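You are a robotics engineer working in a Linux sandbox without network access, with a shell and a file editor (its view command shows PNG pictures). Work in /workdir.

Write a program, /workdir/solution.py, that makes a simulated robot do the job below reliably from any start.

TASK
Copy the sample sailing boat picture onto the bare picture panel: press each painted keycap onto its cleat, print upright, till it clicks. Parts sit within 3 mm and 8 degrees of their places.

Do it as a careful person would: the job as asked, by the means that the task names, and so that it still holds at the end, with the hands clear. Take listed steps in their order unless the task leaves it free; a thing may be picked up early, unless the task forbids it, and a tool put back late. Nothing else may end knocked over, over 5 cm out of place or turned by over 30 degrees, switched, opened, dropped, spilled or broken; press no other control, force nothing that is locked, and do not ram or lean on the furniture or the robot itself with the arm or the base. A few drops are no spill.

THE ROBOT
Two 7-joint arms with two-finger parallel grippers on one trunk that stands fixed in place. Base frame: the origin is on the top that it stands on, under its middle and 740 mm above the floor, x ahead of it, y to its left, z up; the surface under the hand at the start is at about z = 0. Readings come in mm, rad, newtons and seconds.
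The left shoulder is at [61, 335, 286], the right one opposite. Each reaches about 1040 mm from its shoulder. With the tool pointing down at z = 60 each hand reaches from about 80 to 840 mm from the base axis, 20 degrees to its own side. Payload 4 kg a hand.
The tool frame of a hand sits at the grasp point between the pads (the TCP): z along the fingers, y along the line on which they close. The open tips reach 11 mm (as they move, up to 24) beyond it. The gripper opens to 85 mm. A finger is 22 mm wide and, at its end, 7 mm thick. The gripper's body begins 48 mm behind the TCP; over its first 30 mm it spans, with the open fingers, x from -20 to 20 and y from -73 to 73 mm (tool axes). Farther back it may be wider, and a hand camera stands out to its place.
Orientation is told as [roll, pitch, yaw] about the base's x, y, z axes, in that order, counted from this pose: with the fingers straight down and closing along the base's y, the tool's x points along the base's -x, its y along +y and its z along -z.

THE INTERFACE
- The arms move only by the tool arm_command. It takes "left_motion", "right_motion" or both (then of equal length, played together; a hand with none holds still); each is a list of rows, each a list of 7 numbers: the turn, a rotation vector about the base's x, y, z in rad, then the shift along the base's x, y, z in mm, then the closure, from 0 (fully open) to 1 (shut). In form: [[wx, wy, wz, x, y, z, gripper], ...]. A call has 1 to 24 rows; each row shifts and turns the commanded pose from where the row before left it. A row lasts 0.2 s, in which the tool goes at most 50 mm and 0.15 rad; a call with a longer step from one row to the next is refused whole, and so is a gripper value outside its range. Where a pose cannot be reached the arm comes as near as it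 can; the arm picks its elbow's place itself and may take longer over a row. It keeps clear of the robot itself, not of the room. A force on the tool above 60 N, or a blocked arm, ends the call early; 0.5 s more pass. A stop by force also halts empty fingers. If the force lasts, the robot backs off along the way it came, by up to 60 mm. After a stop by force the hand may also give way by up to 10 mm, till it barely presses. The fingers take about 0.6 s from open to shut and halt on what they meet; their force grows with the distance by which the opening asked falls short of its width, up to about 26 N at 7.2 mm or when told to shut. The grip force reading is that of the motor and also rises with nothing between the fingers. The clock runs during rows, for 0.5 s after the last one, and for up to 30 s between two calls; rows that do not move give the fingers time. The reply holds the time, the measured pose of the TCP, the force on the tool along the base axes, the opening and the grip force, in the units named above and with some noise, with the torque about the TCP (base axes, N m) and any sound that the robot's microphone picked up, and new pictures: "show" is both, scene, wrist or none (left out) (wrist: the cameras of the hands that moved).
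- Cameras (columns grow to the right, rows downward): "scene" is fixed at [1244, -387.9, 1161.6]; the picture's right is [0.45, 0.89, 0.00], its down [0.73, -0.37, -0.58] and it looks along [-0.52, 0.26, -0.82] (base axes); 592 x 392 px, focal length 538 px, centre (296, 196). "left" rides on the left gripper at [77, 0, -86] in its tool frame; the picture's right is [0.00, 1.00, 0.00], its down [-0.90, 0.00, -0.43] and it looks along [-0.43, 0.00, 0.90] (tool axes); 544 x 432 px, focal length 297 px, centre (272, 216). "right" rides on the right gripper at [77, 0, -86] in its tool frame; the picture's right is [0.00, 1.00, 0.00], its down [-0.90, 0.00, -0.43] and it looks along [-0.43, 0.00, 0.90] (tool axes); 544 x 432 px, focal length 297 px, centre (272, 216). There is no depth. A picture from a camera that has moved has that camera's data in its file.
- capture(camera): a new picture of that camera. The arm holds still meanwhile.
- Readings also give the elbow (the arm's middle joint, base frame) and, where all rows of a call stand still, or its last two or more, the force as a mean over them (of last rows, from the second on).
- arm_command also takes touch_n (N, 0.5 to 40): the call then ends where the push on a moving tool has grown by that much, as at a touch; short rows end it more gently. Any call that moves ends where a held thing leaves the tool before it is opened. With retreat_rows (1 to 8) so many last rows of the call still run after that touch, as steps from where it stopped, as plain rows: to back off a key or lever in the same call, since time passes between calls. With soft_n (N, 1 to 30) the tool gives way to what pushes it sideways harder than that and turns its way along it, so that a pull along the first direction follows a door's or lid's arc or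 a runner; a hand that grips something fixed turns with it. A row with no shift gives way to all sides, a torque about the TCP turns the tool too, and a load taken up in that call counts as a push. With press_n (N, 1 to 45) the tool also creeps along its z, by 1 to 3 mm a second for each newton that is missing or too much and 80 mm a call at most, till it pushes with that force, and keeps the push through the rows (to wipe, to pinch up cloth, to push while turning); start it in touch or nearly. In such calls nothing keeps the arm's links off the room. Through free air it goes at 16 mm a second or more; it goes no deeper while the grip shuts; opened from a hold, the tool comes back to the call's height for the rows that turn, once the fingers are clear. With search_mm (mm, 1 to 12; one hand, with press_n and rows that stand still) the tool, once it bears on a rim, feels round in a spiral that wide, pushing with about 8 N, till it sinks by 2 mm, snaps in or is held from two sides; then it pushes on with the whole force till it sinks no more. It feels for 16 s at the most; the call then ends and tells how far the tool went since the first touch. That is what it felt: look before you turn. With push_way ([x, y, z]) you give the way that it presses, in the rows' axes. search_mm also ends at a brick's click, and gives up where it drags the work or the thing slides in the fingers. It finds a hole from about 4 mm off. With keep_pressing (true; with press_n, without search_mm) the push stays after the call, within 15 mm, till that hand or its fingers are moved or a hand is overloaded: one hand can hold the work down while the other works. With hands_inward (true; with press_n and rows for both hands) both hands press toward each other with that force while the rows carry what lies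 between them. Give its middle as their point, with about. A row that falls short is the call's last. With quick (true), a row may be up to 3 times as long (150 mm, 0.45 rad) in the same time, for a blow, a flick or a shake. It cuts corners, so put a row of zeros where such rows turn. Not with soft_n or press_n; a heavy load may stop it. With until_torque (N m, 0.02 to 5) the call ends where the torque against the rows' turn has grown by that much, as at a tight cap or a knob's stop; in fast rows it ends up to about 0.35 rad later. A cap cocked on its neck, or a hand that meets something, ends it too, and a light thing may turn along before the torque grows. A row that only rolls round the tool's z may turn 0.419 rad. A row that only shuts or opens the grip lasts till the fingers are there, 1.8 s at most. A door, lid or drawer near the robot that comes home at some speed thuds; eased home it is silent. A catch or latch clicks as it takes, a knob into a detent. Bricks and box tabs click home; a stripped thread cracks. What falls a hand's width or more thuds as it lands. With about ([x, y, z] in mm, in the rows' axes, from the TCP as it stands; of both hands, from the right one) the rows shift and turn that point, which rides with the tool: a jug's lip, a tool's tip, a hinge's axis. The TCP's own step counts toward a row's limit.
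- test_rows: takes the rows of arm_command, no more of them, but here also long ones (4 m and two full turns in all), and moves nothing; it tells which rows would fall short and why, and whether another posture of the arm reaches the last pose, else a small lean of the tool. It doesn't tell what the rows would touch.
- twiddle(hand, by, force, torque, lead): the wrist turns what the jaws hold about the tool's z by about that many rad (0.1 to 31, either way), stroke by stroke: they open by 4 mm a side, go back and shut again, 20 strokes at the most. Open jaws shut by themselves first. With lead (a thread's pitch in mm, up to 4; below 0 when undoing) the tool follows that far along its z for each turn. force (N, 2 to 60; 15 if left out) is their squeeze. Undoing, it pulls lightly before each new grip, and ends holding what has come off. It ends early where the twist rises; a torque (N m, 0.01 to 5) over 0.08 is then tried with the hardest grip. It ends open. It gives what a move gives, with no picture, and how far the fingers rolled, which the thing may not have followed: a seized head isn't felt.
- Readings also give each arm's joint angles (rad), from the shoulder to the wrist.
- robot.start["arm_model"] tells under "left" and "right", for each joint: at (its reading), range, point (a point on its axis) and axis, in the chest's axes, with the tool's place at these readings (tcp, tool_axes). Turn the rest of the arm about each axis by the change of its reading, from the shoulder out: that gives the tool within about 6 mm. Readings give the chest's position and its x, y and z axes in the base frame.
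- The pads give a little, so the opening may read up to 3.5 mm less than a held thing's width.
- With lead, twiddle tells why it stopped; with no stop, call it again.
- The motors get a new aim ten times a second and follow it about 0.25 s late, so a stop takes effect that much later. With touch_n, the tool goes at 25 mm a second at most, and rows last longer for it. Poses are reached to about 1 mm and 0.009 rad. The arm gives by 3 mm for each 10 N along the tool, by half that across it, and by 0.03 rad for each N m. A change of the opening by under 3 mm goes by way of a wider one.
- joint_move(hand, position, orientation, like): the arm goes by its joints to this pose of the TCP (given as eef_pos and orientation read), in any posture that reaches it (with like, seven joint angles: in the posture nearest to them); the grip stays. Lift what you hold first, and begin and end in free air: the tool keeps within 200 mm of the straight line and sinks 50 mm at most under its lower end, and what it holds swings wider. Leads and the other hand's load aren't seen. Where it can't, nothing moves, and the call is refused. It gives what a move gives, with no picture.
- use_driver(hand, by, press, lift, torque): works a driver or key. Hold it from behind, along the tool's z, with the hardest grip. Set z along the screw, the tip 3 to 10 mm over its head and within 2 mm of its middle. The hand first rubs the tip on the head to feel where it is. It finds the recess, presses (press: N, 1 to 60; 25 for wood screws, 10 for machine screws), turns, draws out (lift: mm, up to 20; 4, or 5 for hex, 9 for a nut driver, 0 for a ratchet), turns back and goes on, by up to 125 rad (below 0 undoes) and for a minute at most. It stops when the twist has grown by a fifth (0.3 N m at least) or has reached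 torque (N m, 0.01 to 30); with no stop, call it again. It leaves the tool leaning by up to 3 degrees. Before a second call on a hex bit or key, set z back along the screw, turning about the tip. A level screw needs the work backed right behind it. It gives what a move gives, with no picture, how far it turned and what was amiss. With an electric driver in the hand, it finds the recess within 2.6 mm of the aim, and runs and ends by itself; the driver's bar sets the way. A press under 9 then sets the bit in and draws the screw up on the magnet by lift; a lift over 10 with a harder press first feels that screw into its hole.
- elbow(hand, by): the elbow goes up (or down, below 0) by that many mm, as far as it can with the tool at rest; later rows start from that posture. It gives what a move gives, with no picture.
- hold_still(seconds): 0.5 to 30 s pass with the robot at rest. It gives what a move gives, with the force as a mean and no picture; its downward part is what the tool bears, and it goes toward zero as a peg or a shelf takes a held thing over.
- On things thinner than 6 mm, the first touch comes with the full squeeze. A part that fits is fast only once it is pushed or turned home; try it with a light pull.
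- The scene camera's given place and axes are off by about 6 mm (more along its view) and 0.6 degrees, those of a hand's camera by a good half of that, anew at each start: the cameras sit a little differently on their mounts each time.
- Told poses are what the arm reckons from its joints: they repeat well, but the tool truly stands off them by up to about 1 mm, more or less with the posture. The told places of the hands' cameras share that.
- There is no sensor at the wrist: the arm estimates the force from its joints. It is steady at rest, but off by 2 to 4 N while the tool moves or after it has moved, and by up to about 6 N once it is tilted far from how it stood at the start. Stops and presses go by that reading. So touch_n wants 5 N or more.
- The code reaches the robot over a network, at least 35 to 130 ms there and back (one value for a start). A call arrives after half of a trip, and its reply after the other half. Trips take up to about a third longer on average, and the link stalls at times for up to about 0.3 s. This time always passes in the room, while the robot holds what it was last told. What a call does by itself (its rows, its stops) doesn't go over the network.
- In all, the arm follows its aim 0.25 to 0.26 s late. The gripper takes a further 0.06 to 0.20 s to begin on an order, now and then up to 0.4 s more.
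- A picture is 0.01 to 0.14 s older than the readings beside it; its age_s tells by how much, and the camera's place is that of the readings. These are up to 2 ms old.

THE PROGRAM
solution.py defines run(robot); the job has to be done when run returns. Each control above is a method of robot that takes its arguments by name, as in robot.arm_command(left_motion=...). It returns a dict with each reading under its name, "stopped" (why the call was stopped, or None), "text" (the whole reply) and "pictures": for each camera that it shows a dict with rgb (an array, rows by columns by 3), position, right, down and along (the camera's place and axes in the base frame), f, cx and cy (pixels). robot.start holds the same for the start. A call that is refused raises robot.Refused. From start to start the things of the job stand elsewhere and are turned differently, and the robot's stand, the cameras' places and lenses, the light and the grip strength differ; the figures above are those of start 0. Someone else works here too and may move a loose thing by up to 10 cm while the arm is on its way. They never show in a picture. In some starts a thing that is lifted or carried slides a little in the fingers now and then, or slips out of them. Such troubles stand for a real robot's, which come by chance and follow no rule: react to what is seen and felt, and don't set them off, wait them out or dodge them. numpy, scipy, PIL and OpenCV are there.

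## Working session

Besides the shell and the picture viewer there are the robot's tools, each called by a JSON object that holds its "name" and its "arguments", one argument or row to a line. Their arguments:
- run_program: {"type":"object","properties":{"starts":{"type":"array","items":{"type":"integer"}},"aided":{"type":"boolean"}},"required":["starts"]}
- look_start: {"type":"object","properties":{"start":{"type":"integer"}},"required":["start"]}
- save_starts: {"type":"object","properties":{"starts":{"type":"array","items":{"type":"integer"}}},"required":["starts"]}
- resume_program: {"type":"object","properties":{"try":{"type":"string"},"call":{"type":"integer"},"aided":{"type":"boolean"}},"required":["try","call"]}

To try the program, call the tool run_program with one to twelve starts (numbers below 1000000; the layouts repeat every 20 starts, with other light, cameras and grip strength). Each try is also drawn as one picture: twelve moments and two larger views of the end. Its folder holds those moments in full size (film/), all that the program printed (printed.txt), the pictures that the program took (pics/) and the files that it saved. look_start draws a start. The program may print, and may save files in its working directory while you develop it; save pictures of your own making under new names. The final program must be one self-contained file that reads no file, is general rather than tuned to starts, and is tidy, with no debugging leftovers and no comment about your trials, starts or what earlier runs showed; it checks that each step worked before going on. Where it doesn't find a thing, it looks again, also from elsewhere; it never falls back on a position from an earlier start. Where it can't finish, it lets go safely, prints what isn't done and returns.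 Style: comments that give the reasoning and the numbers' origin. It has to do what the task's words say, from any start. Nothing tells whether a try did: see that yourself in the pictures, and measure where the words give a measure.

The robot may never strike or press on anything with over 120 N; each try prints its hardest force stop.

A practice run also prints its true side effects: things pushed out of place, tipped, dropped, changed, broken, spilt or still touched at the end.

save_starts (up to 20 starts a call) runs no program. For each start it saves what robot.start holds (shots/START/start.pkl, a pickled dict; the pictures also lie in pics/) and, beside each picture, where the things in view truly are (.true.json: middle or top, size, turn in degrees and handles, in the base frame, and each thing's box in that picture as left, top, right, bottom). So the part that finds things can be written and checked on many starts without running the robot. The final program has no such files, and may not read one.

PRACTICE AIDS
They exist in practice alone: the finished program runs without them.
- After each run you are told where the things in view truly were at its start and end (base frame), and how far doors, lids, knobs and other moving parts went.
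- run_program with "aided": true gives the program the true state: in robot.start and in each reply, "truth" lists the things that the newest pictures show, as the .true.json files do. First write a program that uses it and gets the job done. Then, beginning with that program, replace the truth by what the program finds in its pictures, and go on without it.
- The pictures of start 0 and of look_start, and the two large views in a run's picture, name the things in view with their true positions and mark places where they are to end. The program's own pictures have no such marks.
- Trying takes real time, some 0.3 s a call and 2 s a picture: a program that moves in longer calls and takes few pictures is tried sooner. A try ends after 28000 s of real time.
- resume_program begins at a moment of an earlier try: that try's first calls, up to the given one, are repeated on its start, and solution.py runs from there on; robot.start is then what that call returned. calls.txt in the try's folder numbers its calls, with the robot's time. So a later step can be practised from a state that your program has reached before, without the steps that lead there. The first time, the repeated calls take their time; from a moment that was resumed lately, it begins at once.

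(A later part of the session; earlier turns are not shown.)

```bash
cd /workdir && cat src/10_base.py src/20_view.py src/25_search.py src/40_caps.py
```

```text
"""Copy the sailing boat: find every painted keycap and click it onto its cleat.

Lengths are in mm and angles in rad, in the robot's base frame unless said otherwise.
"""
import itertools
from collections import Counter, namedtuple
from functools import cache, cached_property

import cv2
import numpy as np
from scipy.spatial.transform import Rotation

# ---------------------------------------------------------------------------------------------
# The things of the job, as measured on them
# ---------------------------------------------------------------------------------------------

UNIT = 19.05                    # keyboard pitch; a keycap is a number of units long, less a gap
CAP_GAP = 1.05
CAP_WIDTH = UNIT - CAP_GAP
CAP_HEIGHT = 13.0
CAP_TAPER = 2.3                 # each side leans in by 10 degrees

Kind = namedtuple("Kind", "name paint units legend em")       # em: the size of its type
BACK = Kind("blue Back", "blue", 2, "Back", 10.8)
SHIFT = Kind("brown Shift", "brown", 2.75, "Shift", 10.8)
SPACE = Kind("brown space bar", "brown", 6.25, "", 0)
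KEY_X = Kind("brown X", "brown", 1, "X", 12.2)
ENTER = Kind("white Enter", "white", 2, "Enter", 10.4)
KEY_W = Kind("white W", "white", 1, "W", 11.7)
CAPS = Kind("red Caps", "red", 2, "Caps", 8.8)
KEY_R = Kind("red R", "red", 1, "R", 12.2)
TAB = Kind("green Tab", "green", 1.5, "Tab", 10.7)
KINDS = (BACK, SHIFT, SPACE, KEY_X, ENTER, KEY_W, CAPS, KEY_R, TAB)

# The boat as the sample shows it, from the waves up to the flag: each keycap with the distance
# of its middle from the mast. The rows are evenly spaced and centred on the panel.
ROW_PITCH = 29.0
BOAT = (
    ((BACK, -57.1), (BACK, 0), (BACK, 57.1)),
    ((SHIFT, -26.7), (SHIFT, 26.7)),
    ((KEY_X, -70.0), (SPACE, 0), (KEY_X, 70.0)),
    ((KEY_R, -54.2), (CAPS, -24.7), (ENTER, 24.7), (ENTER, 63.7)),
    ((CAPS, -24.7), (ENTER, 24.7), (KEY_W, 54.2)),
    ((KEY_R, -15.2), (ENTER, 24.7)),
    ((KEY_W, 15.2),),
    ((TAB, 19.9),),
)
Slot = namedtuple("Slot", "kind x y")
SLOTS = tuple(Slot(kind, x, (row - 3.5) * ROW_PITCH)
              for row, caps in enumerate(BOAT) for kind, x in caps)

BOARD_SIZE = np.array([800.0, 320.0, 9.0])      # the grey work board on the table
PANEL_SIZE = np.array([230.0, 276.0, 22.0])     # up to the orange face
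FACE_Z = BOARD_SIZE[2] + PANEL_SIZE[2]
PICTURE_Z = FACE_Z + CAP_HEIGHT                 # the tops of the mounted keycaps
FRAME_WIDTH, FRAME_HEIGHT = 10.0, 6.0           # the dark rim on that face
CLEAT_INSET, CLEAT_HEIGHT, CLEAT_CHAMFER = 3.0, 6.0, 1.2


# ---------------------------------------------------------------------------------------------
# Geometry
# ---------------------------------------------------------------------------------------------

UP = np.array([0.0, 0.0, 1.0])


def turn(vector):
    """Rotation matrix (or a stack of them) of a rotation vector."""
    return Rotation.from_rotvec(vector).as_matrix()


def about_x(angle):
    c, s = np.cos(angle), np.sin(angle)
    return np.array([[1, 0, 0], [0, c, -s], [0, s, c]])


def about_y(angle):
    c, s = np.cos(angle), np.sin(angle)
    return np.array([[c, 0, s], [0, 1, 0], [-s, 0, c]])


def about_z(angle):
    c, s = np.cos(angle), np.sin(angle)
    return np.array([[c, -s, 0], [s, c, 0], [0, 0, 1]])


def angle_between(axes_a, axes_b):
    return np.arccos(np.clip((np.sum(axes_a * axes_b) - 1) / 2, -1, 1))


def wrap(angle):
    return (angle + np.pi) % (2 * np.pi) - np.pi


def length(vector):
    return float(np.linalg.norm(vector))


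class Pose:
    """A frame: its origin and, as the columns of a matrix, its axes."""

    def __init__(self, origin, axes=np.eye(3)):
        self.origin = np.array(origin, float)
        self.axes = np.array(axes, float)

    def __matmul__(self, other):
        return Pose(self.outer(other.origin), self.axes @ other.axes)

    def inverse(self):
        return Pose(-self.origin @ self.axes, self.axes.T)

    def outer(self, points):
        return np.asarray(points, float) @ self.axes.T + self.origin

    def inner(self, points):
        return (np.asarray(points, float) - self.origin) @ self.axes

    def shifted(self, shift):
        return Pose(self.origin + shift, self.axes)

    def near(self, other, distance, angle):
        return length(self.origin - other.origin) < distance and angle_between(self.axes, other.axes) < angle

    @property
    def yaw(self):
        return np.arctan2(self.axes[1, 0], self.axes[0, 0])

    @property
    def tilt(self):
        return np.arccos(np.clip(self.axes[2, 2], -1, 1))


def level(x, y, z, yaw):
    return Pose([x, y, z], about_z(yaw))


def rectangle(half_x, half_y, z):
    return np.array([[-half_x, -half_y, z], [half_x, -half_y, z],
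                     [half_x, half_y, z], [-half_x, half_y, z]])


def cap_half(kind):
    return np.array([kind.units * UNIT - CAP_GAP, CAP_WIDTH, CAP_HEIGHT]) / 2


def cap_corners(kind):
    """A keycap about its middle: x runs along the print, y to its head and z out of it."""
    x, y, z = cap_half(kind)
    return np.vstack([rectangle(x, y, -z), rectangle(x - CAP_TAPER, y - CAP_TAPER, z)])


def cleat_corners(slot):
    """A cleat in the panel's frame, whose origin is the middle of the orange face.

    Its lowest mm is left out: that takes on the face's colour, so a camera misses it.
    """
    x, y = cap_half(slot.kind)[:2] - CLEAT_INSET
    return np.vstack([rectangle(x, y, 1.0), rectangle(x, y, CLEAT_HEIGHT - CLEAT_CHAMFER),
                      rectangle(x - CLEAT_CHAMFER, y - CLEAT_CHAMFER, CLEAT_HEIGHT)]
                     ) + [slot.x, slot.y, 0]


def seat(slot):
    """Pose of a keycap that is home on its cleat, in the panel's frame."""
    return Pose([slot.x, slot.y, CAP_HEIGHT / 2])


# ---------------------------------------------------------------------------------------------
# Pictures
# ---------------------------------------------------------------------------------------------

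FINGER_ROW = 244                # the fingers fill a hand camera's picture from this row down
PALM_ROW = 406                  # and between them the gripper's body does from this one
FINGER_DEPTH = 132.0            # distance of the fingertips along that camera's axis


def sample(image, pixels):
    """Bilinear values of an image at pixel places of any shape (..., 2)."""
    grid = pixels.reshape(-1, pixels.shape[-2], 2).astype(np.float32)
    values = cv2.remap(image, grid, None, cv2.INTER_LINEAR, borderMode=cv2.BORDER_REPLICATE)
    return values.reshape(pixels.shape[:-1] + image.shape[2:])


def ramp(values, low, high):
    return np.clip((values - low) / (high - low), 0, 1)


class Calibration:
    """What has been learnt about a camera. All its views share this, so it corrects them all."""

    def __init__(self):
        self.mount = np.zeros(6)    # shift and turn off its told place, in its own axes
        self.grey = np.zeros(2)     # the redness and blueness with which it shows the board


class View:
    """A picture with its camera; for a hand camera, with the opening of the fingers in it."""

    def __init__(self, picture, calibration, opening=None):
        self.rgb = np.ascontiguousarray(picture["rgb"], np.uint8)
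        self.told = Pose(picture["position"],
                         np.column_stack([picture[k] for k in ("right", "down", "along")]))
        self.focal = picture["f"]
        self.centre = np.array([picture["cx"], picture["cy"]]) - 0.5    # as an array index
        self.mount, self.grey = calibration.mount, calibration.grey
        self.opening = opening

    @property
    def camera(self):
        return self.told @ Pose(self.mount[:3], turn(self.mount[3:]))

    def project(self, points):
        local = self.camera.inner(points)
        return self.centre + self.focal * local[..., :2] / np.maximum(local[..., 2:], 1.0)

    def on_plane(self, pixels, z):
        """Where the rays of these pixels meet the height z."""
        camera = self.camera
        flat = (np.asarray(pixels, float) - self.centre) / self.focal
        rays = flat @ camera.axes[:, :2].T + camera.axes[:, 2]
        return camera.origin + rays * (z - camera.origin[2]) / np.minimum(rays[..., 2:], -1e-3)

    def shows(self, pixels, margin=2):
        """Which pixels lie in the picture and are not covered by the camera's own hand."""
        u, v = pixels[..., 0], pixels[..., 1]
        height, width = self.rgb.shape[:2]
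        inside = (u > margin) & (u < width - 1 - margin) & (v > margin) & (v < height - 5 - margin)
        if self.opening is None:
            return inside
        between = self.focal * (self.opening / 2 - 1) / FINGER_DEPTH - margin
        middle = self.centre[0] - self.focal * self.mount[0] / FINGER_DEPTH
        top = FINGER_ROW - self.focal * self.mount[1] / FINGER_DEPTH - margin
        aside = np.abs(u - middle)
        # Outward of each finger its linkage falls away at about 30 degrees.
        return inside & np.where(aside < between, v < PALM_ROW - margin,
                                 v < top + 0.55 * np.maximum(aside - between - 45, 0))

    @cached_property
    def yellowness(self):
        """Green less blue: high on the orange face, middling on the table, low on all else."""
        rgb = self.rgb.astype(np.float32)
        return cv2.GaussianBlur(rgb[..., 1] - rgb[..., 2], (0, 0), 0.7)

    @cached_property
    def tones(self):
        """Brightness, redness and blueness as logarithms, so that shade changes only the first."""
        red, green, blue = cv2.split(np.log(cv2.GaussianBlur(self.rgb + np.float32(10), (0, 0), 0.7)))
        return (red + green + blue) / 3, red - green, blue - green

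    @cached_property
    def paints(self):
        """For each paint, how much each pixel looks like it, from 0 to 1.

        Against the board, (redness, blueness) is (0.04, -0.1) on the table, (-0.07, 0.07) on white,
        (0.22, -0.14) on brown, (0.8, 0) on red, (-0.35, 0.6) on blue and (-0.6, -0.4) on green.
        """
        red, blue = self.tones[1] - float(self.grey[0]), self.tones[2] - float(self.grey[1])
        likeness = {
            "blue": ramp(blue, 0.15, 0.3),
            "green": ramp(red + blue, -0.12, -0.35) * ramp(red, -0.08, -0.2),
            "red": ramp(red + 0.5 * blue, 0.22, 0.42),
            "brown": (ramp(red + 0.6 * blue, 0.03, 0.09) * ramp(red, 0.48, 0.36)
                      * ramp(np.abs(blue + 0.11), 0.31, 0.21)),
            "white": ramp(blue - red, 0.015, 0.09) * ramp(blue, 0.25, 0.16) * ramp(red, -0.25, -0.16)}
        free = self.shows(np.dstack(np.indices(red.shape)[::-1]), 0)
        return {paint: np.where(free, image, np.minimum(image, 0.4)) for paint, image in likeness.items()}

    @cached_property
    def creases(self):
        """Products (uu, uv, vv) of the picture's slopes, scaled to 1 on the crest of a clear edge."""
        products = 0
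        for tone, weight in zip(self.tones, (1, 1.5, 1.5)):
            u, v = (cv2.Sobel(tone, -1, *order, scale=weight / 8) for order in ((1, 0), (0, 1)))
            products = products + np.dstack([u * u, u * v, v * v])
        crest = cv2.dilate(products[..., 0] + products[..., 2], np.ones((5, 5), np.uint8))
        return products / (crest + 0.025 ** 2)[..., None]       # wood grain slopes less than that

    def mark_known(self, corners, paints=None, ceiling=0.4):
        """Tone paints down where a known convex thing shows, so that it isn't taken for a loose keycap."""
        ahead = corners[self.camera.inner(corners)[:, 2] > 5]
        if len(ahead) > 2:
            limit = np.ones(self.rgb.shape[:2], np.float32)
            cv2.fillConvexPoly(limit, cv2.convexHull(self.project(ahead).round().astype(np.int32)), ceiling)
            for paint in paints or self.paints:
                self.paints[paint] = np.minimum(self.paints[paint], limit)


Edges = namedtuple("Edges", "points normals found share")


def find_outlines(view, pose, solids, reach):
    """Look for the outlines of convex solids on yellower ground, within reach pixels.

    Gives points on the solids, the outline's normals there, the pixels where the edge truly
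    is, and the share of the visible outline that was found.
    """
    points, normals = [], []
    for corners in solids:
        pixels = view.project(pose.outer(corners))
        hull = cv2.convexHull(pixels.astype(np.float32), returnPoints=False)[:, 0]
        for a, b in zip(hull, np.roll(hull, -1)):
            along = pixels[b] - pixels[a]
            count = min(int(length(along) / 4) - 1, 150)
            if count > 0:
                steps = (np.arange(count)[:, None] + 1) / (count + 1)
                points.append(corners[a] + steps * (corners[b] - corners[a]))
                normals.append(np.tile([along[1], -along[0]], (count, 1)) / length(along))
    if not points:
        return None
    points, normals = np.vstack(points), np.vstack(normals)
    pixels = view.project(pose.outer(points))
    seen = view.shows(pixels, reach + 2)
    if seen.sum() < 10:
        return None
    points, normals, pixels = points[seen], normals[seen], pixels[seen]
    offsets = np.arange(-reach - 1.5, reach + 1.6, 0.5)
    profiles = sample(view.yellowness, pixels[:, None] + offsets[:, None] * normals[:, None])
    rise = profiles[:, 4:] - profiles[:, :-4]
    peak = 1 + np.argmax(rise[:, 1:-1], axis=1)
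    before, at, after = (rise[np.arange(len(rise)), peak + k] for k in (-1, 0, 1))
    good = (at > 6) & (at >= before) & (at >= after)        # the grain stays under 6 levels
    # The vertex of the parabola through the three values places the edge within a pixel.
    offset = offsets[peak + 2] + 0.25 * (after - before) / np.maximum(2 * at - before - after, 1e-3)
    found = pixels + offset[:, None] * normals
    return Edges(points[good], normals[good], found[good], good.mean())


def fit_outlines(views, pose, solids, reaches, calibrate=False):
    """Slide and turn a thing till its outlines match the views, each round within less reach.

    With calibrate, the mount of the views' camera is fitted too. Gives the pose and the share
    of the outlines that then lies within a pixel of an edge.
    """
    mount = views[0].mount
    # What is known beforehand: nothing of the pose; of the mount, that it is near the told one.
    # Neighbouring edge points err together, so they count as if 3 pixels uncertain.
    prior = 3.0 / np.array([1e3, 1e3, 10, 4, 4, 5, 0.006, 0.006, 0.006])[:9 if calibrate else 3]
    values = np.r_[pose.origin[:2], pose.yaw, mount][:len(prior)]
    expected = np.r_[values[:3], np.zeros(6)][:len(prior)]

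    def apply(trial):
        if calibrate:
            mount[:] = trial[3:]
        return level(trial[0], trial[1], pose.origin[2], trial[2])

    def misses(trial):
        thing = apply(trial)
        return np.concatenate([np.sum((view.project(thing.outer(e.points)) - e.found) * e.normals, 1)
                               for view, e in edges])

    for reach in reaches:
        edges = [(view, find_outlines(view, apply(values), solids, reach)) for view in views]
< truncated lines 353-441 >
...38 26,48 42,47 50,34 50,18 42,5 26,4 15,14"),
    "r": (39, "14,0 14,47 | 15,32 24,46 32,48"),
    "s": (56, "44,42 35,49 19,48 11,39 17,30 40,23 45,14 36,4 19,4 10,11"),
    "t": (33, "17,59 16,10 21,4 26,4 | 7,48 26,48"),
}
STROKE_WIDTH, LETTER_HEIGHT = 13, 69

# A keycap's faces (underside, top, four sides) and edges, by the numbers of its corners.
CAP_FACES = ((3, 2, 1, 0), (4, 5, 6, 7), (0, 1, 5, 4), (1, 2, 6, 5), (2, 3, 7, 6), (3, 0, 4, 7))
CAP_EDGES = np.array([pair for pair in itertools.combinations(range(8), 2)
                      if sum(set(pair) <= set(face) for face in CAP_FACES) == 2])
EDGE_FACES = np.array([[set(edge) <= set(face) for edge in CAP_EDGES] for face in CAP_FACES], int)
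ON_ITS_SIDE = np.pi / 2 + np.arctan(CAP_TAPER / CAP_HEIGHT)
RESTING_TILTS = (0.0, ON_ITS_SIDE, np.pi)
PATCH_LIKENESS = 0.6

Cap = namedtuple("Cap", "kind pose rating")
Blob = namedtuple("Blob", "paint pixel hull")


def grid(us, vs):
    return np.array(list(itertools.product(us, vs)))


def print_pattern(kind):
    """Points on a keycap's top and how bright its print makes them."""
    canvas, left, baseline = np.zeros((200, 400), np.uint8), 60, 65
    for letter in kind.legend:
        width, strokes = LETTERS[letter]
        for stroke in strokes.split("|"):
            points = np.array([point.split(",") for point in stroke.split()], np.int32)
            cv2.polylines(canvas, [points + np.int32([left, baseline])], False, 255, STROKE_WIDTH - 1)
        left += width
    canvas[baseline + LETTER_HEIGHT:] = 0           # strokes end square, which tells X from X on its side
    if "p" not in kind.legend:
        canvas[:baseline] = 0
    x, y, width, height = cv2.boundingRect(canvas)
    reach = np.minimum(cap_half(kind)[:2] - CAP_TAPER - 0.8, [width * kind.em / 200 + 1.5, 5.5])
    step = 0.45 if len(kind.legend) == 1 else 0.7
    flat = grid(np.arange(-reach[0], reach[0], step), np.arange(-reach[1], reach[1], step))
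    blurred = cv2.GaussianBlur(canvas / np.float32(255), (0, 0), 4)         # as a camera shows it
    ink = sample(blurred, flat * 100 / kind.em + [x + (width - 1) / 2, y + (height - 1) / 2])
    return np.c_[flat, np.full(len(flat), CAP_HEIGHT / 2)], -ink if kind.paint == "white" else ink


@cache
class Likeness:
    """Rates how well poses of one kind of keycap explain a picture, in mm2 of evidence."""

    EDGE_STEPS = np.linspace(0.12, 0.88, 7, dtype=np.float32)[:, None]
    EDGE_WORTH = 2.5            # an edge counts as a strip of paint so many mm wide
    PRINT_WORTH = 2.5           # and a print as so many times its area

    def __init__(self, kind):
        self.kind, self.corners = kind, cap_corners(kind)
        skin, self.face_of, areas, normals = [], [], [], []
        for number, face in enumerate(CAP_FACES):
            a, b, c, d = self.corners[list(face)]
            counts = [int(np.clip(length(side) / 3, 4, 14)) for side in (b - a, d - a)]
            u, v = grid(*[(np.arange(n) + 0.5) / n for n in counts]).T[..., None]
            skin.append((1 - v) * (a + u * (b - a)) + v * (d + u * (c - d)))
            across = np.cross(c - a, d - b) / 2
            normals.append(across / length(across))
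            areas += [length(across) / len(u)] * len(u)
            self.face_of += [number] * len(u)
        self.skin, self.areas, self.normals = np.vstack(skin), np.array(areas), np.array(normals)
        self.middles = self.corners[np.array(CAP_FACES)].mean(1)
        x, y, z = cap_half(kind)
        flat = grid(np.linspace(0.8 - x, x - 0.8, 14), np.linspace(0.8 - y, y - 0.8, 12))
        rim = np.any(np.abs(flat) > [x - 2.5, y - 2.5], axis=1)
        # Patterns by face: the light rim round the hollow underside, and the print on top.
        self.patterns = [(np.c_[flat, np.full(len(flat), -z)], rim.astype(np.float32), 2 * x * y)]
        # How far white passes for the paint: by half where there may be glare, fully on the print.
        top = np.array(self.face_of) == 1
        self.pallor = 0.5 * top
        if kind.legend:
            points, ink = print_pattern(kind)
            self.patterns.append((points, ink, self.PRINT_WORTH * np.prod(np.ptp(points[:, :2], axis=0))))
            self.pallor[top & (np.abs(self.skin[:, 0]) < points[:, 0].max())] = 1

    def weigh(self, view, origins, axes, patterns=True):
        """The evidence for each pose, and the most that there could be."""
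        eye = np.einsum("nij,ni->nj", axes, view.camera.origin - origins)[:, None] - self.middles
        facing = np.maximum(np.sum(eye * self.normals, 2) / np.linalg.norm(eye, axis=2), 0)

        pixels = project_many(view, origins, axes, self.skin)
        paint = sample(view.paints[self.kind.paint], pixels) + self.pallor * sample(view.paints["white"], pixels)
        area = facing[:, self.face_of] * self.areas * view.shows(pixels)
        evidence, most = np.sum(area * (2 * np.minimum(paint, 1) - 1), 1), area.sum(1)

        ends = project_many(view, origins, axes, self.corners)[:, CAP_EDGES]
        along = ends[:, :, 1] - ends[:, :, 0]
        pixels = ends[:, :, :1] + self.EDGE_STEPS * along[:, :, None]
        span = np.linalg.norm(along, axis=2, keepdims=True) + 1e-6
        u, v = along[..., :1] / span, along[..., 1:] / span
        uu, uv, vv = np.moveaxis(sample(view.creases, pixels), -1, 0)
        faces_seen = ((facing > 0.05) @ EDGE_FACES)[..., None]
        millimetres = span * np.linalg.norm(eye[:, :1], axis=2, keepdims=True) / view.focal
        area = self.EDGE_WORTH * millimetres / len(self.EDGE_STEPS) * (faces_seen > 0) * view.shows(pixels)
        evidence += np.sum(area * (uu * v * v - 2 * uv * u * v + vv * u * u - 0.15), (1, 2))
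        most += 0.85 * area.sum((1, 2))

        for face, (points, pattern, worth) in enumerate(self.patterns if patterns else ()):
            if facing[:, face].any():
                pixels = project_many(view, origins, axes, points)
                seen = view.shows(pixels, 0)
                area = worth * facing[:, face] * seen.mean(1)
                evidence += area * (correlation(sample(view.tones[0], pixels), pattern, seen, 0.05) - 0.25)
                most += 0.75 * area
        return evidence, most

    def score(self, views, patterns=True):
        return lambda origins, axes: sum(self.weigh(view, origins, axes, patterns)[0] for view in views)

    def rating(self, view, pose):
        """The share of the possible evidence that one pose has; a mere glimpse rates low."""
        evidence, most = self.weigh(view, pose.origin[None], pose.axes[None])
        return float(evidence[0] / max(most[0], self.areas.sum() / 4))


def find_blobs(view):
    """Patches of paint, large enough to be a good part of a keycap."""
    blobs, coloured = [], np.zeros(view.rgb.shape[:2], np.uint8)
    for paint, likeness in view.paints.items():
        # White comes last, as the prints on the other paints are white too.
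        mask = ((likeness > PATCH_LIKENESS) & (coloured == 0)).astype(np.uint8)
        mask = cv2.morphologyEx(mask, cv2.MORPH_OPEN, np.ones((2, 2), np.uint8))
        mask = cv2.morphologyEx(mask, cv2.MORPH_CLOSE, np.ones((5, 5), np.uint8))
        for outline in cv2.findContours(mask, cv2.RETR_EXTERNAL, cv2.CHAIN_APPROX_SIMPLE)[0]:
            hull = cv2.convexHull(outline)
            pixel = np.array(cv2.minAreaRect(hull)[0])
            scale = view.camera.inner(view.on_plane(pixel, CAP_HEIGHT))[2] / view.focal
            if cv2.contourArea(outline) > max(20, 45 / scale ** 2):
                blobs.append(Blob(paint, pixel, hull[:, 0]))
                cv2.fillConvexPoly(coloured, hull, 1)
                cv2.polylines(coloured, [hull], True, 1, 4)
    return blobs


def resting(kind, view, pixel, ground, axes):
    """The pose in which a keycap, turned so and seen at this pixel, touches level ground."""
    return Pose(view.on_plane(pixel, ground - np.min(cap_corners(kind) @ axes[2])), axes)


def leaning(kind, view, pose, ground):
    """Poses that look like this one but have tipped off an edge nearby, less and more steeply."""
    angles = np.radians(np.arange(0, 360, 5))
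    ring = np.c_[np.cos(angles), np.sin(angles), 0 * angles]
    heights = ground(pose.origin + (length(cap_half(kind)) + 3) * ring)
    steps = [(np.ptp(heights), heights @ ring / length(heights @ ring))] if np.ptp(heights) else []
    if heights.max() >= FACE_Z:         # a cleat or the frame may be on any side
        steps += [(CLEAT_HEIGHT, uphill) for uphill in ring[::18]]
    for (step, uphill), part in itertools.product(steps, (0.95, 0.6)):
        span = part * np.ptp(pose.outer(cap_corners(kind)) @ uphill)
        axes = turn(np.arcsin(min(step / span, 0.8)) * np.cross(uphill, UP)) @ pose.axes
        foot = FACE_Z if step == CLEAT_HEIGHT else heights.min()
        yield resting(kind, view, view.project(pose.origin), foot, axes)


def turned_alike(kind, pose):
    """The poses that give the same shape, but another way up of the print."""
    count = 4 if kind.units == 1 else 2
    return [pose @ level(0, 0, 0, 2 * np.pi * k / count) for k in range(count)]


def fit_cap(views, paint, pixel, ground):
    """The keycap that best explains a patch in the first view; ground gives heights under points."""
    def best(results):
        return max(results, key=lambda result: result[1])

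    def judged(kind, pose, value):
        """Unlikely poses count for less: overturned ones, and those that topple or cut into an edge."""
        corners = pose.outer(cap_corners(kind) * (1 - 3 / cap_half(kind)))
        lowest = pose.outer(cap_corners(kind))[:, 2].min()
        under = ground(pose.origin + rectangle(3, 3, 0)).max()
        sound = under > lowest - 1 and ground(corners).max() < lowest + 1
        return pose, value - (0.2 * (not sound) + 0.06 * (pose.tilt > 1)) * abs(value), kind

    def slide(kind, pose):
        reach = 1.0 + 0.06 * cap_half(kind)[0]
        return climb(Likeness(kind).score(views, patterns=False), pose, [reach, reach, 0, 0, 0, 0.08], 8, 40)

    def read_print(kind, pose, spread):
        score = Likeness(kind).score(views)
        pose, _ = best(climb(score, guess, spread, 4, 30) for guess in turned_alike(kind, pose))
        return climb(score, pose, spread, 7, 40)

    view, levels = views[0], (0, BOARD_SIZE[2], FACE_Z, PICTURE_Z)
    around = np.vstack([rectangle(15, 15, 0), rectangle(5, 5, 0)])
    levels = [z for z in levels if z in ground(view.on_plane(pixel, z + CAP_HEIGHT / 2) + around)] or levels
    rough = []
    for kind, tilt, z in itertools.product([kind for kind in KINDS if kind.paint == paint], RESTING_TILTS, levels):
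        # On its side, a keycap looks much alike after a half or a quarter turn, but is not.
        count = len(turned_alike(kind, Pose(UP))) if tilt == ON_ITS_SIDE else 1
        guesses = [resting(kind, view, pixel, z, about_z(yaw) @ about_x(tilt)).shifted([dx, dy, 0])
                   for dx, dy in ((0, 0), (3, 0), (-3, 0), (0, 3), (0, -3))
                   for yaw in np.radians(np.arange(0, 180, 10))]
        guess = guesses[np.argmax(rate(Likeness(kind).score(views, patterns=False), guesses))]
        rough += [judged(kind, *slide(kind, Pose(guess.origin, about_z(2 * np.pi * k / count) @ guess.axes)))
                  for k in range(count)]
    rough.sort(key=lambda result: -result[1])
    upright = [result for result in rough if result[0].tilt < 1][:2]
    overturned = [result for result in rough if result[0].tilt > 1][:4]
    results = [judged(kind, *read_print(kind, pose, [0.5, 0.5, 0, 0, 0, 0.03]))
               for pose, _, kind in upright + overturned]
    if len(views) > 1 or levels[-1] >= FACE_Z:
        # It takes two views to tell how a keycap leans, but among the cleats it is likely to.
        starts = [(kind, pose, 0.25) for pose, _, kind in upright + overturned[:1]]
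        starts += [(kind, slide(kind, tipped)[0], 0.1) for pose, _, kind in upright[:1] + overturned[:1]
                   for tipped in leaning(kind, view, pose, ground)]
        for kind, start, angle in starts:
            spread = angle * np.r_[6, 6, 10, np.array([1, 1, 0.4]) * min(1, 20 / cap_half(kind)[0])]
            pose, _ = climb(Likeness(kind).score(views, patterns=False), start, spread, 12, 60)
            pose, value = read_print(kind, pose, [0.4, 0.4, 0.5, 0.04, 0.04, 0.02])
            corners = pose.outer(cap_corners(kind))
            beneath = ground(corners)
            # It has to bear on something: on the panel, that may be a cleat or another keycap.
            # And as more freedom always fits a little better, it has to win by a margin.
            gap, on_panel = np.min(corners[:, 2] - beneath), beneath.max() >= FACE_Z
            if -3 < gap < 4 + CAP_HEIGHT * on_panel:
                results.append((pose if on_panel else pose.shifted(-0.7 * gap * UP),
                                value - (0.08 + 0.06 * (pose.tilt > 1)) * abs(value), kind))
    pose, _, kind = best(results)
    # Glare may spoil one view, but each has to show the keycap.
    ratings = [Likeness(kind).rating(view, pose) for view in views]
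    return Cap(kind, pose, min(np.mean(ratings), 1.6 * min(ratings)))


def paint_share(view, kind, pose):
    """How much of a keycap at this pose shows its paint; it bears a pose that is some mm off."""
    return float(np.mean(sample(view.paints[kind.paint], view.project(pose.outer(Likeness(kind).skin)))))


def fit_held(view, kind, tool, grip):
    """A held keycap's pose in the tool's frame, and its rating.

    Between the pads it can only slide and swing in their plane. The hand's shadow hides its
    paint there, so this goes by the print and by the three edges that run from pad to pad.
    One picture cannot tell how deep it sits as well: that stays as given.
    """
    x, _, z = cap_half(kind)
    near = np.sign(grip.axes[0, 0])         # the end that faces the camera
    edges = np.array([[near * along, across, height] for across in np.linspace(-5, 5, 7)
                      for along, height in ((x, -z), (x - CAP_TAPER, z), (CAP_TAPER - x, z))])
    slides, swings = grid(np.arange(-9, 9.1, 0.2), np.arange(-0.3, 0.31, 0.01)).T
    origins = grip.origin + np.outer(slides, grip.axes[:, 0])
    axes = turn(np.outer(swings, [0, 1, 0])) @ grip.axes
    pixels = project_many(view, tool.outer(origins), tool.axes @ axes, edges)
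    ratings = sample(view.creases, pixels)[..., 2].mean(1)
    # Of poses that fit alike, the least changed one wins.
    values = ratings - 0.04 * np.log1p((slides / 2) ** 2) - 0.08 * np.log1p((swings / 0.04) ** 2)
    if kind.legend:
        best = np.argsort(-values)[:500]
        points, ink, _ = Likeness(kind).patterns[1]
        shades = sample(view.tones[0], project_many(view, tool.outer(origins[best]), tool.axes @ axes[best], points))
        values[best] += 0.5 * np.maximum(correlation(shades, ink, np.ones_like(shades), 0.05), 0)
    best = np.argmax(values)
    return Pose(origins[best], axes[best]), float(ratings[best])
```

```bash
cd /workdir && sed -n 183,198p src/20_view.py && cat src/25_search.py src/70_stock.py
```

```text
    for reach in reaches:
        edges = [(view, find_outlines(view, apply(values), solids, reach)) for view in views]
        edges = [(view, e) for view, e in edges if e and len(e.points) >= 10]
        if not edges:
            return pose, 0.0
        for _ in range(4):      # Gauss-Newton, with less weight on points that stray
            miss = misses(values)
            slopes = np.array([misses(values + 1e-4 * unit) - miss for unit in np.eye(len(values))]) / 1e-4
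            weighted = slopes / (1 + (miss / (0.3 * reach)) ** 2)
            values = values - np.linalg.solve(weighted @ slopes.T + np.diag(prior ** 2),
                                              weighted @ miss + prior ** 2 * (values - expected))
    close = np.mean(np.abs(misses(values)) < 1.0)
    return apply(values), close * np.mean([e.share for _, e in edges])


def project_many(view, origins, axes, points):
    """Pixels (poses, points, 2) of a thing's points for a whole batch of poses."""
    camera = view.camera
    turned = (axes.transpose(0, 2, 1) @ camera.axes).astype(np.float32)
    local = points.astype(np.float32) @ turned + camera.inner(origins).astype(np.float32)[:, None]
    scale = np.float32(view.focal) / np.maximum(local[..., 2:], 1)
    return local[..., :2] * scale + view.centre.astype(np.float32)


def correlation(values, pattern, weights, noise):
    """Weighted correlation of each row of values with a pattern; noise damps flat rows."""
    weights = weights.astype(np.float32)
    weights /= np.maximum(weights.sum(1, keepdims=True), 1e-6)
    values = values - np.sum(values * weights, 1, keepdims=True)
    pattern = pattern - np.sum(pattern * weights, 1, keepdims=True)
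    return np.sum(weights * values * pattern, 1) / np.sqrt(
        (np.sum(weights * values ** 2, 1) + noise ** 2) * (np.sum(weights * pattern ** 2, 1) + 1e-3))


def climb(score, pose, spread, rounds, count=80):
    """Climb from a pose to the best one nearby by an evolution strategy.

    score rates a batch of (origins, axes). spread is the first scatter of the shift and of the
    turn; it then takes the shape of the good steps, which lets it follow narrow ridges.
    """
    random = np.random.default_rng(0)
    spread = np.asarray(spread, float)
    weights = np.log(count // 5 + 0.5) - np.log(np.arange(count // 5) + 1)
    weights /= weights.sum()
    mean, shape = np.zeros(6), np.eye(6)
    best, best_value = pose, -np.inf
    for _ in range(rounds):
        steps = random.standard_normal((count, 6)) @ np.linalg.cholesky(shape).T
        steps[0] = 0
        changes = (mean + steps) * spread
        origins, axes = pose.origin + changes[:, :3], turn(changes[:, 3:]) @ pose.axes
        values = score(origins, axes)
        order = np.argsort(-values)[:len(weights)]
        if values[order[0]] > best_value:
            best, best_value = Pose(origins[order[0]], axes[order[0]]), float(values[order[0]])
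        mean += weights @ steps[order]
        shape = 0.35 * shape + 0.65 * (steps[order].T * weights) @ steps[order]
    return best, best_value


def rate(score, poses):
    """Scores of a list of poses, in batches to bound the memory used."""
    origins, axes = np.array([p.origin for p in poses]), np.array([p.axes for p in poses])
    return np.concatenate([score(origins[i:i + 200], axes[i:i + 200])
                           for i in range(0, len(poses), 200)])


# ---------------------------------------------------------------------------------------------
# Keeping track of the loose keycaps
# ---------------------------------------------------------------------------------------------

CAP_RATING = 0.3                # a keycap at its true pose rates 0.5 to 0.85
SEEN_RATING = 0.15              # on the panel, whose glow tints it, 0.25 and more
PAINT_SHARE = 0.15              # of a keycap that is there, half or more shows its paint


class Stock(Bench):
    """The bench with the keycaps that lie about on it."""

    def __init__(self, robot):
        super().__init__(robot)
        self.loose = []

    def panel_boxes(self):
        body = (self.panel @ Pose([0, 0, -PANEL_SIZE[2] / 2]), PANEL_SIZE / 2 + [1, 1, 0])
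        bars = [(self.panel @ Pose(middle), half + [1, 1, 0]) for middle, half in frame_bars()]
        mounted = [(self.panel @ seat(slot), cap_half(slot.kind) - [CAP_TAPER, CAP_TAPER, 0])
                   for slot in self.filled]
        cleats = [(self.panel @ Pose([slot.x, slot.y, 0]), [*cap_half(slot.kind)[:2] - CLEAT_INSET, CLEAT_HEIGHT])
                  for slot in SLOTS]
        return [body] + bars + mounted + cleats

    def clutter(self, without=None):
        """Boxes round all that stands or lies on the table and the board."""
        return self.tall_boxes() + self.panel_boxes() + [
            (cap.pose, cap_half(cap.kind) + [0.5, 0.5, 0]) for cap in self.loose if cap is not without]

    def obstacles(self, without=None):
        board = (self.board @ Pose([0, 0, -BOARD_SIZE[2] / 2]), BOARD_SIZE / 2 + [0.5, 0.5, 0])
        return Obstacles(self.clutter(without) + [board])

    def ground(self, points):
        """The height of the table, the board, the panel or a mounted keycap under each of these points."""
        def over(thing, half):
            return np.all(np.abs(thing.inner(points)[..., :2]) < half[:2], axis=-1)

        heights = [BOARD_SIZE[2] * over(self.board, BOARD_SIZE / 2), FACE_Z * over(self.panel, PANEL_SIZE / 2)]
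        heights += [PICTURE_Z * over(self.panel @ seat(slot), cap_half(slot.kind) - CAP_TAPER)
                    for slot in self.filled]
        return np.max(heights, axis=0)

    def is_level(self, place, reach):
        return np.ptp(self.ground(place + rectangle(reach, reach, 0))) == 0

    def mask(self, view):
        """Mark the things in a picture that have the keycaps' colours but are no loose keycaps."""
        for pose, half in self.tall_boxes()[:-1]:
            view.mark_known(pose.outer(box_corners(half)))
        for middle, half in frame_bars():
            view.mark_known(self.panel.outer(middle + box_corners(half + 1.5)))
        view.mark_known(self.panel.outer(MAST * [2, 1, 1]))
        # A mounted keycap is also white by print or glare and brown by the panel's glow. A fallen
        # one may lie on top of it, so there the paint is only kept from making a patch.
        for slot in self.filled:
            view.mark_known((self.panel @ seat(slot)).outer(box_corners(cap_half(slot.kind) + [1, 1, 0])),
                            (slot.kind.paint, "white", "brown"), PATCH_LIKENESS - 0.01)

    def is_gone(self, view, cap):
        """Whether a listed keycap is not to be seen where it should be, or is one of those mounted."""
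        if any(length(self.panel.inner(cap.pose.origin) - seat(slot).origin) < 6 for slot in self.filled):
            return True
        pixels = view.project(cap.pose.outer(cap_corners(cap.kind)))
        sight = np.linspace(cap.pose.origin, view.camera.origin, 40)
        return (view.shows(pixels).all() and Obstacles(self.clutter(cap)).gap(sight) > 0
                and paint_share(view, cap.kind, cap.pose) < PAINT_SHARE)

    def take_stock(self, view):
        """Bring the list of loose keycaps up to date with a picture."""
        self.mask(view)
        self.loose = [cap for cap in self.loose if not self.is_gone(view, cap)]
        for blob in find_blobs(view):
            place = view.on_plane(blob.pixel, CAP_HEIGHT)
            on_table = 20 < place[0] < 1020 and -380 < self.side * place[1] < WALL_Y - 20
            if not on_table or length(place - view.camera.origin) > 480:     # beyond, a keycap is 10 pixels
                continue
            # Glare makes a white patch on any paint.
            listed = [Likeness(cap.kind).rating(view, cap.pose) for cap in self.loose
                      if blob.paint in (cap.kind.paint, "white") and self.covers(view, cap, blob.pixel)]
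            if listed and (max(listed) > CAP_RATING or not view.shows(blob.hull, 3).all()):
                continue
            cap = fit_cap([view], blob.paint, blob.pixel, self.ground)
            if cap.rating > CAP_RATING + 0.1 * (cap.pose.origin[2] < FACE_Z):
                self.note(cap)

    @staticmethod
    def covers(view, cap, pixel):
        outline = cv2.convexHull(view.project(cap.pose.outer(cap_corners(cap.kind))).astype(np.float32))
        return cv2.pointPolygonTest(outline, tuple(map(float, pixel)), False) >= 0

    def note(self, cap):
        """List a keycap in place of any that was thought to lie there."""
        def within(a, b):
            return np.all(np.abs(b.pose.inner(a.pose.origin)) < cap_half(b.kind) + 3)

        self.loose = [old for old in self.loose if not (within(old, cap) or within(cap, old))] + [cap]

    def forget(self, cap):
        self.loose = [old for old in self.loose if old is not cap]

    def identify(self, views, cap):
        """Measure anew the keycap of this paint that lies nearest to where cap was seen."""
        self.take_stock(views[0])
        self.forget(cap)
        expected = views[0].project(cap.pose.origin)
        blobs = sorted((blob for blob in find_blobs(views[0]) if blob.paint == cap.kind.paint
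                        and length(blob.pixel - expected) < 40 + cap_half(cap.kind)[0]),
                       key=lambda blob: length(blob.pixel - expected))
        # Shade may break up its patch, or a neighbour run into it; so the old place is tried too.
        for pixel in [blob.pixel for blob in blobs[:1]] + [expected]:
            found = fit_cap(views, cap.kind.paint, pixel, self.ground)
            if found.rating > CAP_RATING:
                self.note(found)
                return found
        return None

    def free_spots(self, arm, kind):
        """Level places with room round them, best where the arm can lean every way."""
        clutter, reach = Obstacles(self.clutter()), cap_half(kind)[0]
        spots = []
        for x, y in grid(range(200, 720, 25), range(-280, 200, 25)):
            spot = np.array([x, self.side * y, 0.0])
            spot[2] = self.ground(spot)
            room = clutter.gap(spot[None] + 10 * UP, table=False) - reach
            if self.is_level(spot, reach + 20) and spot[2] < FACE_Z and room > 20:
                spots.append((abs(length((spot - arm.shoulder)[:2]) - 480) - 2 * min(room, 100), spot))
        chosen = []
        for _, spot in sorted(spots, key=lambda pair: pair[0]):
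            if all(length(spot - other) > 60 for other in chosen):
                chosen.append(spot)
        return chosen[:6]
```

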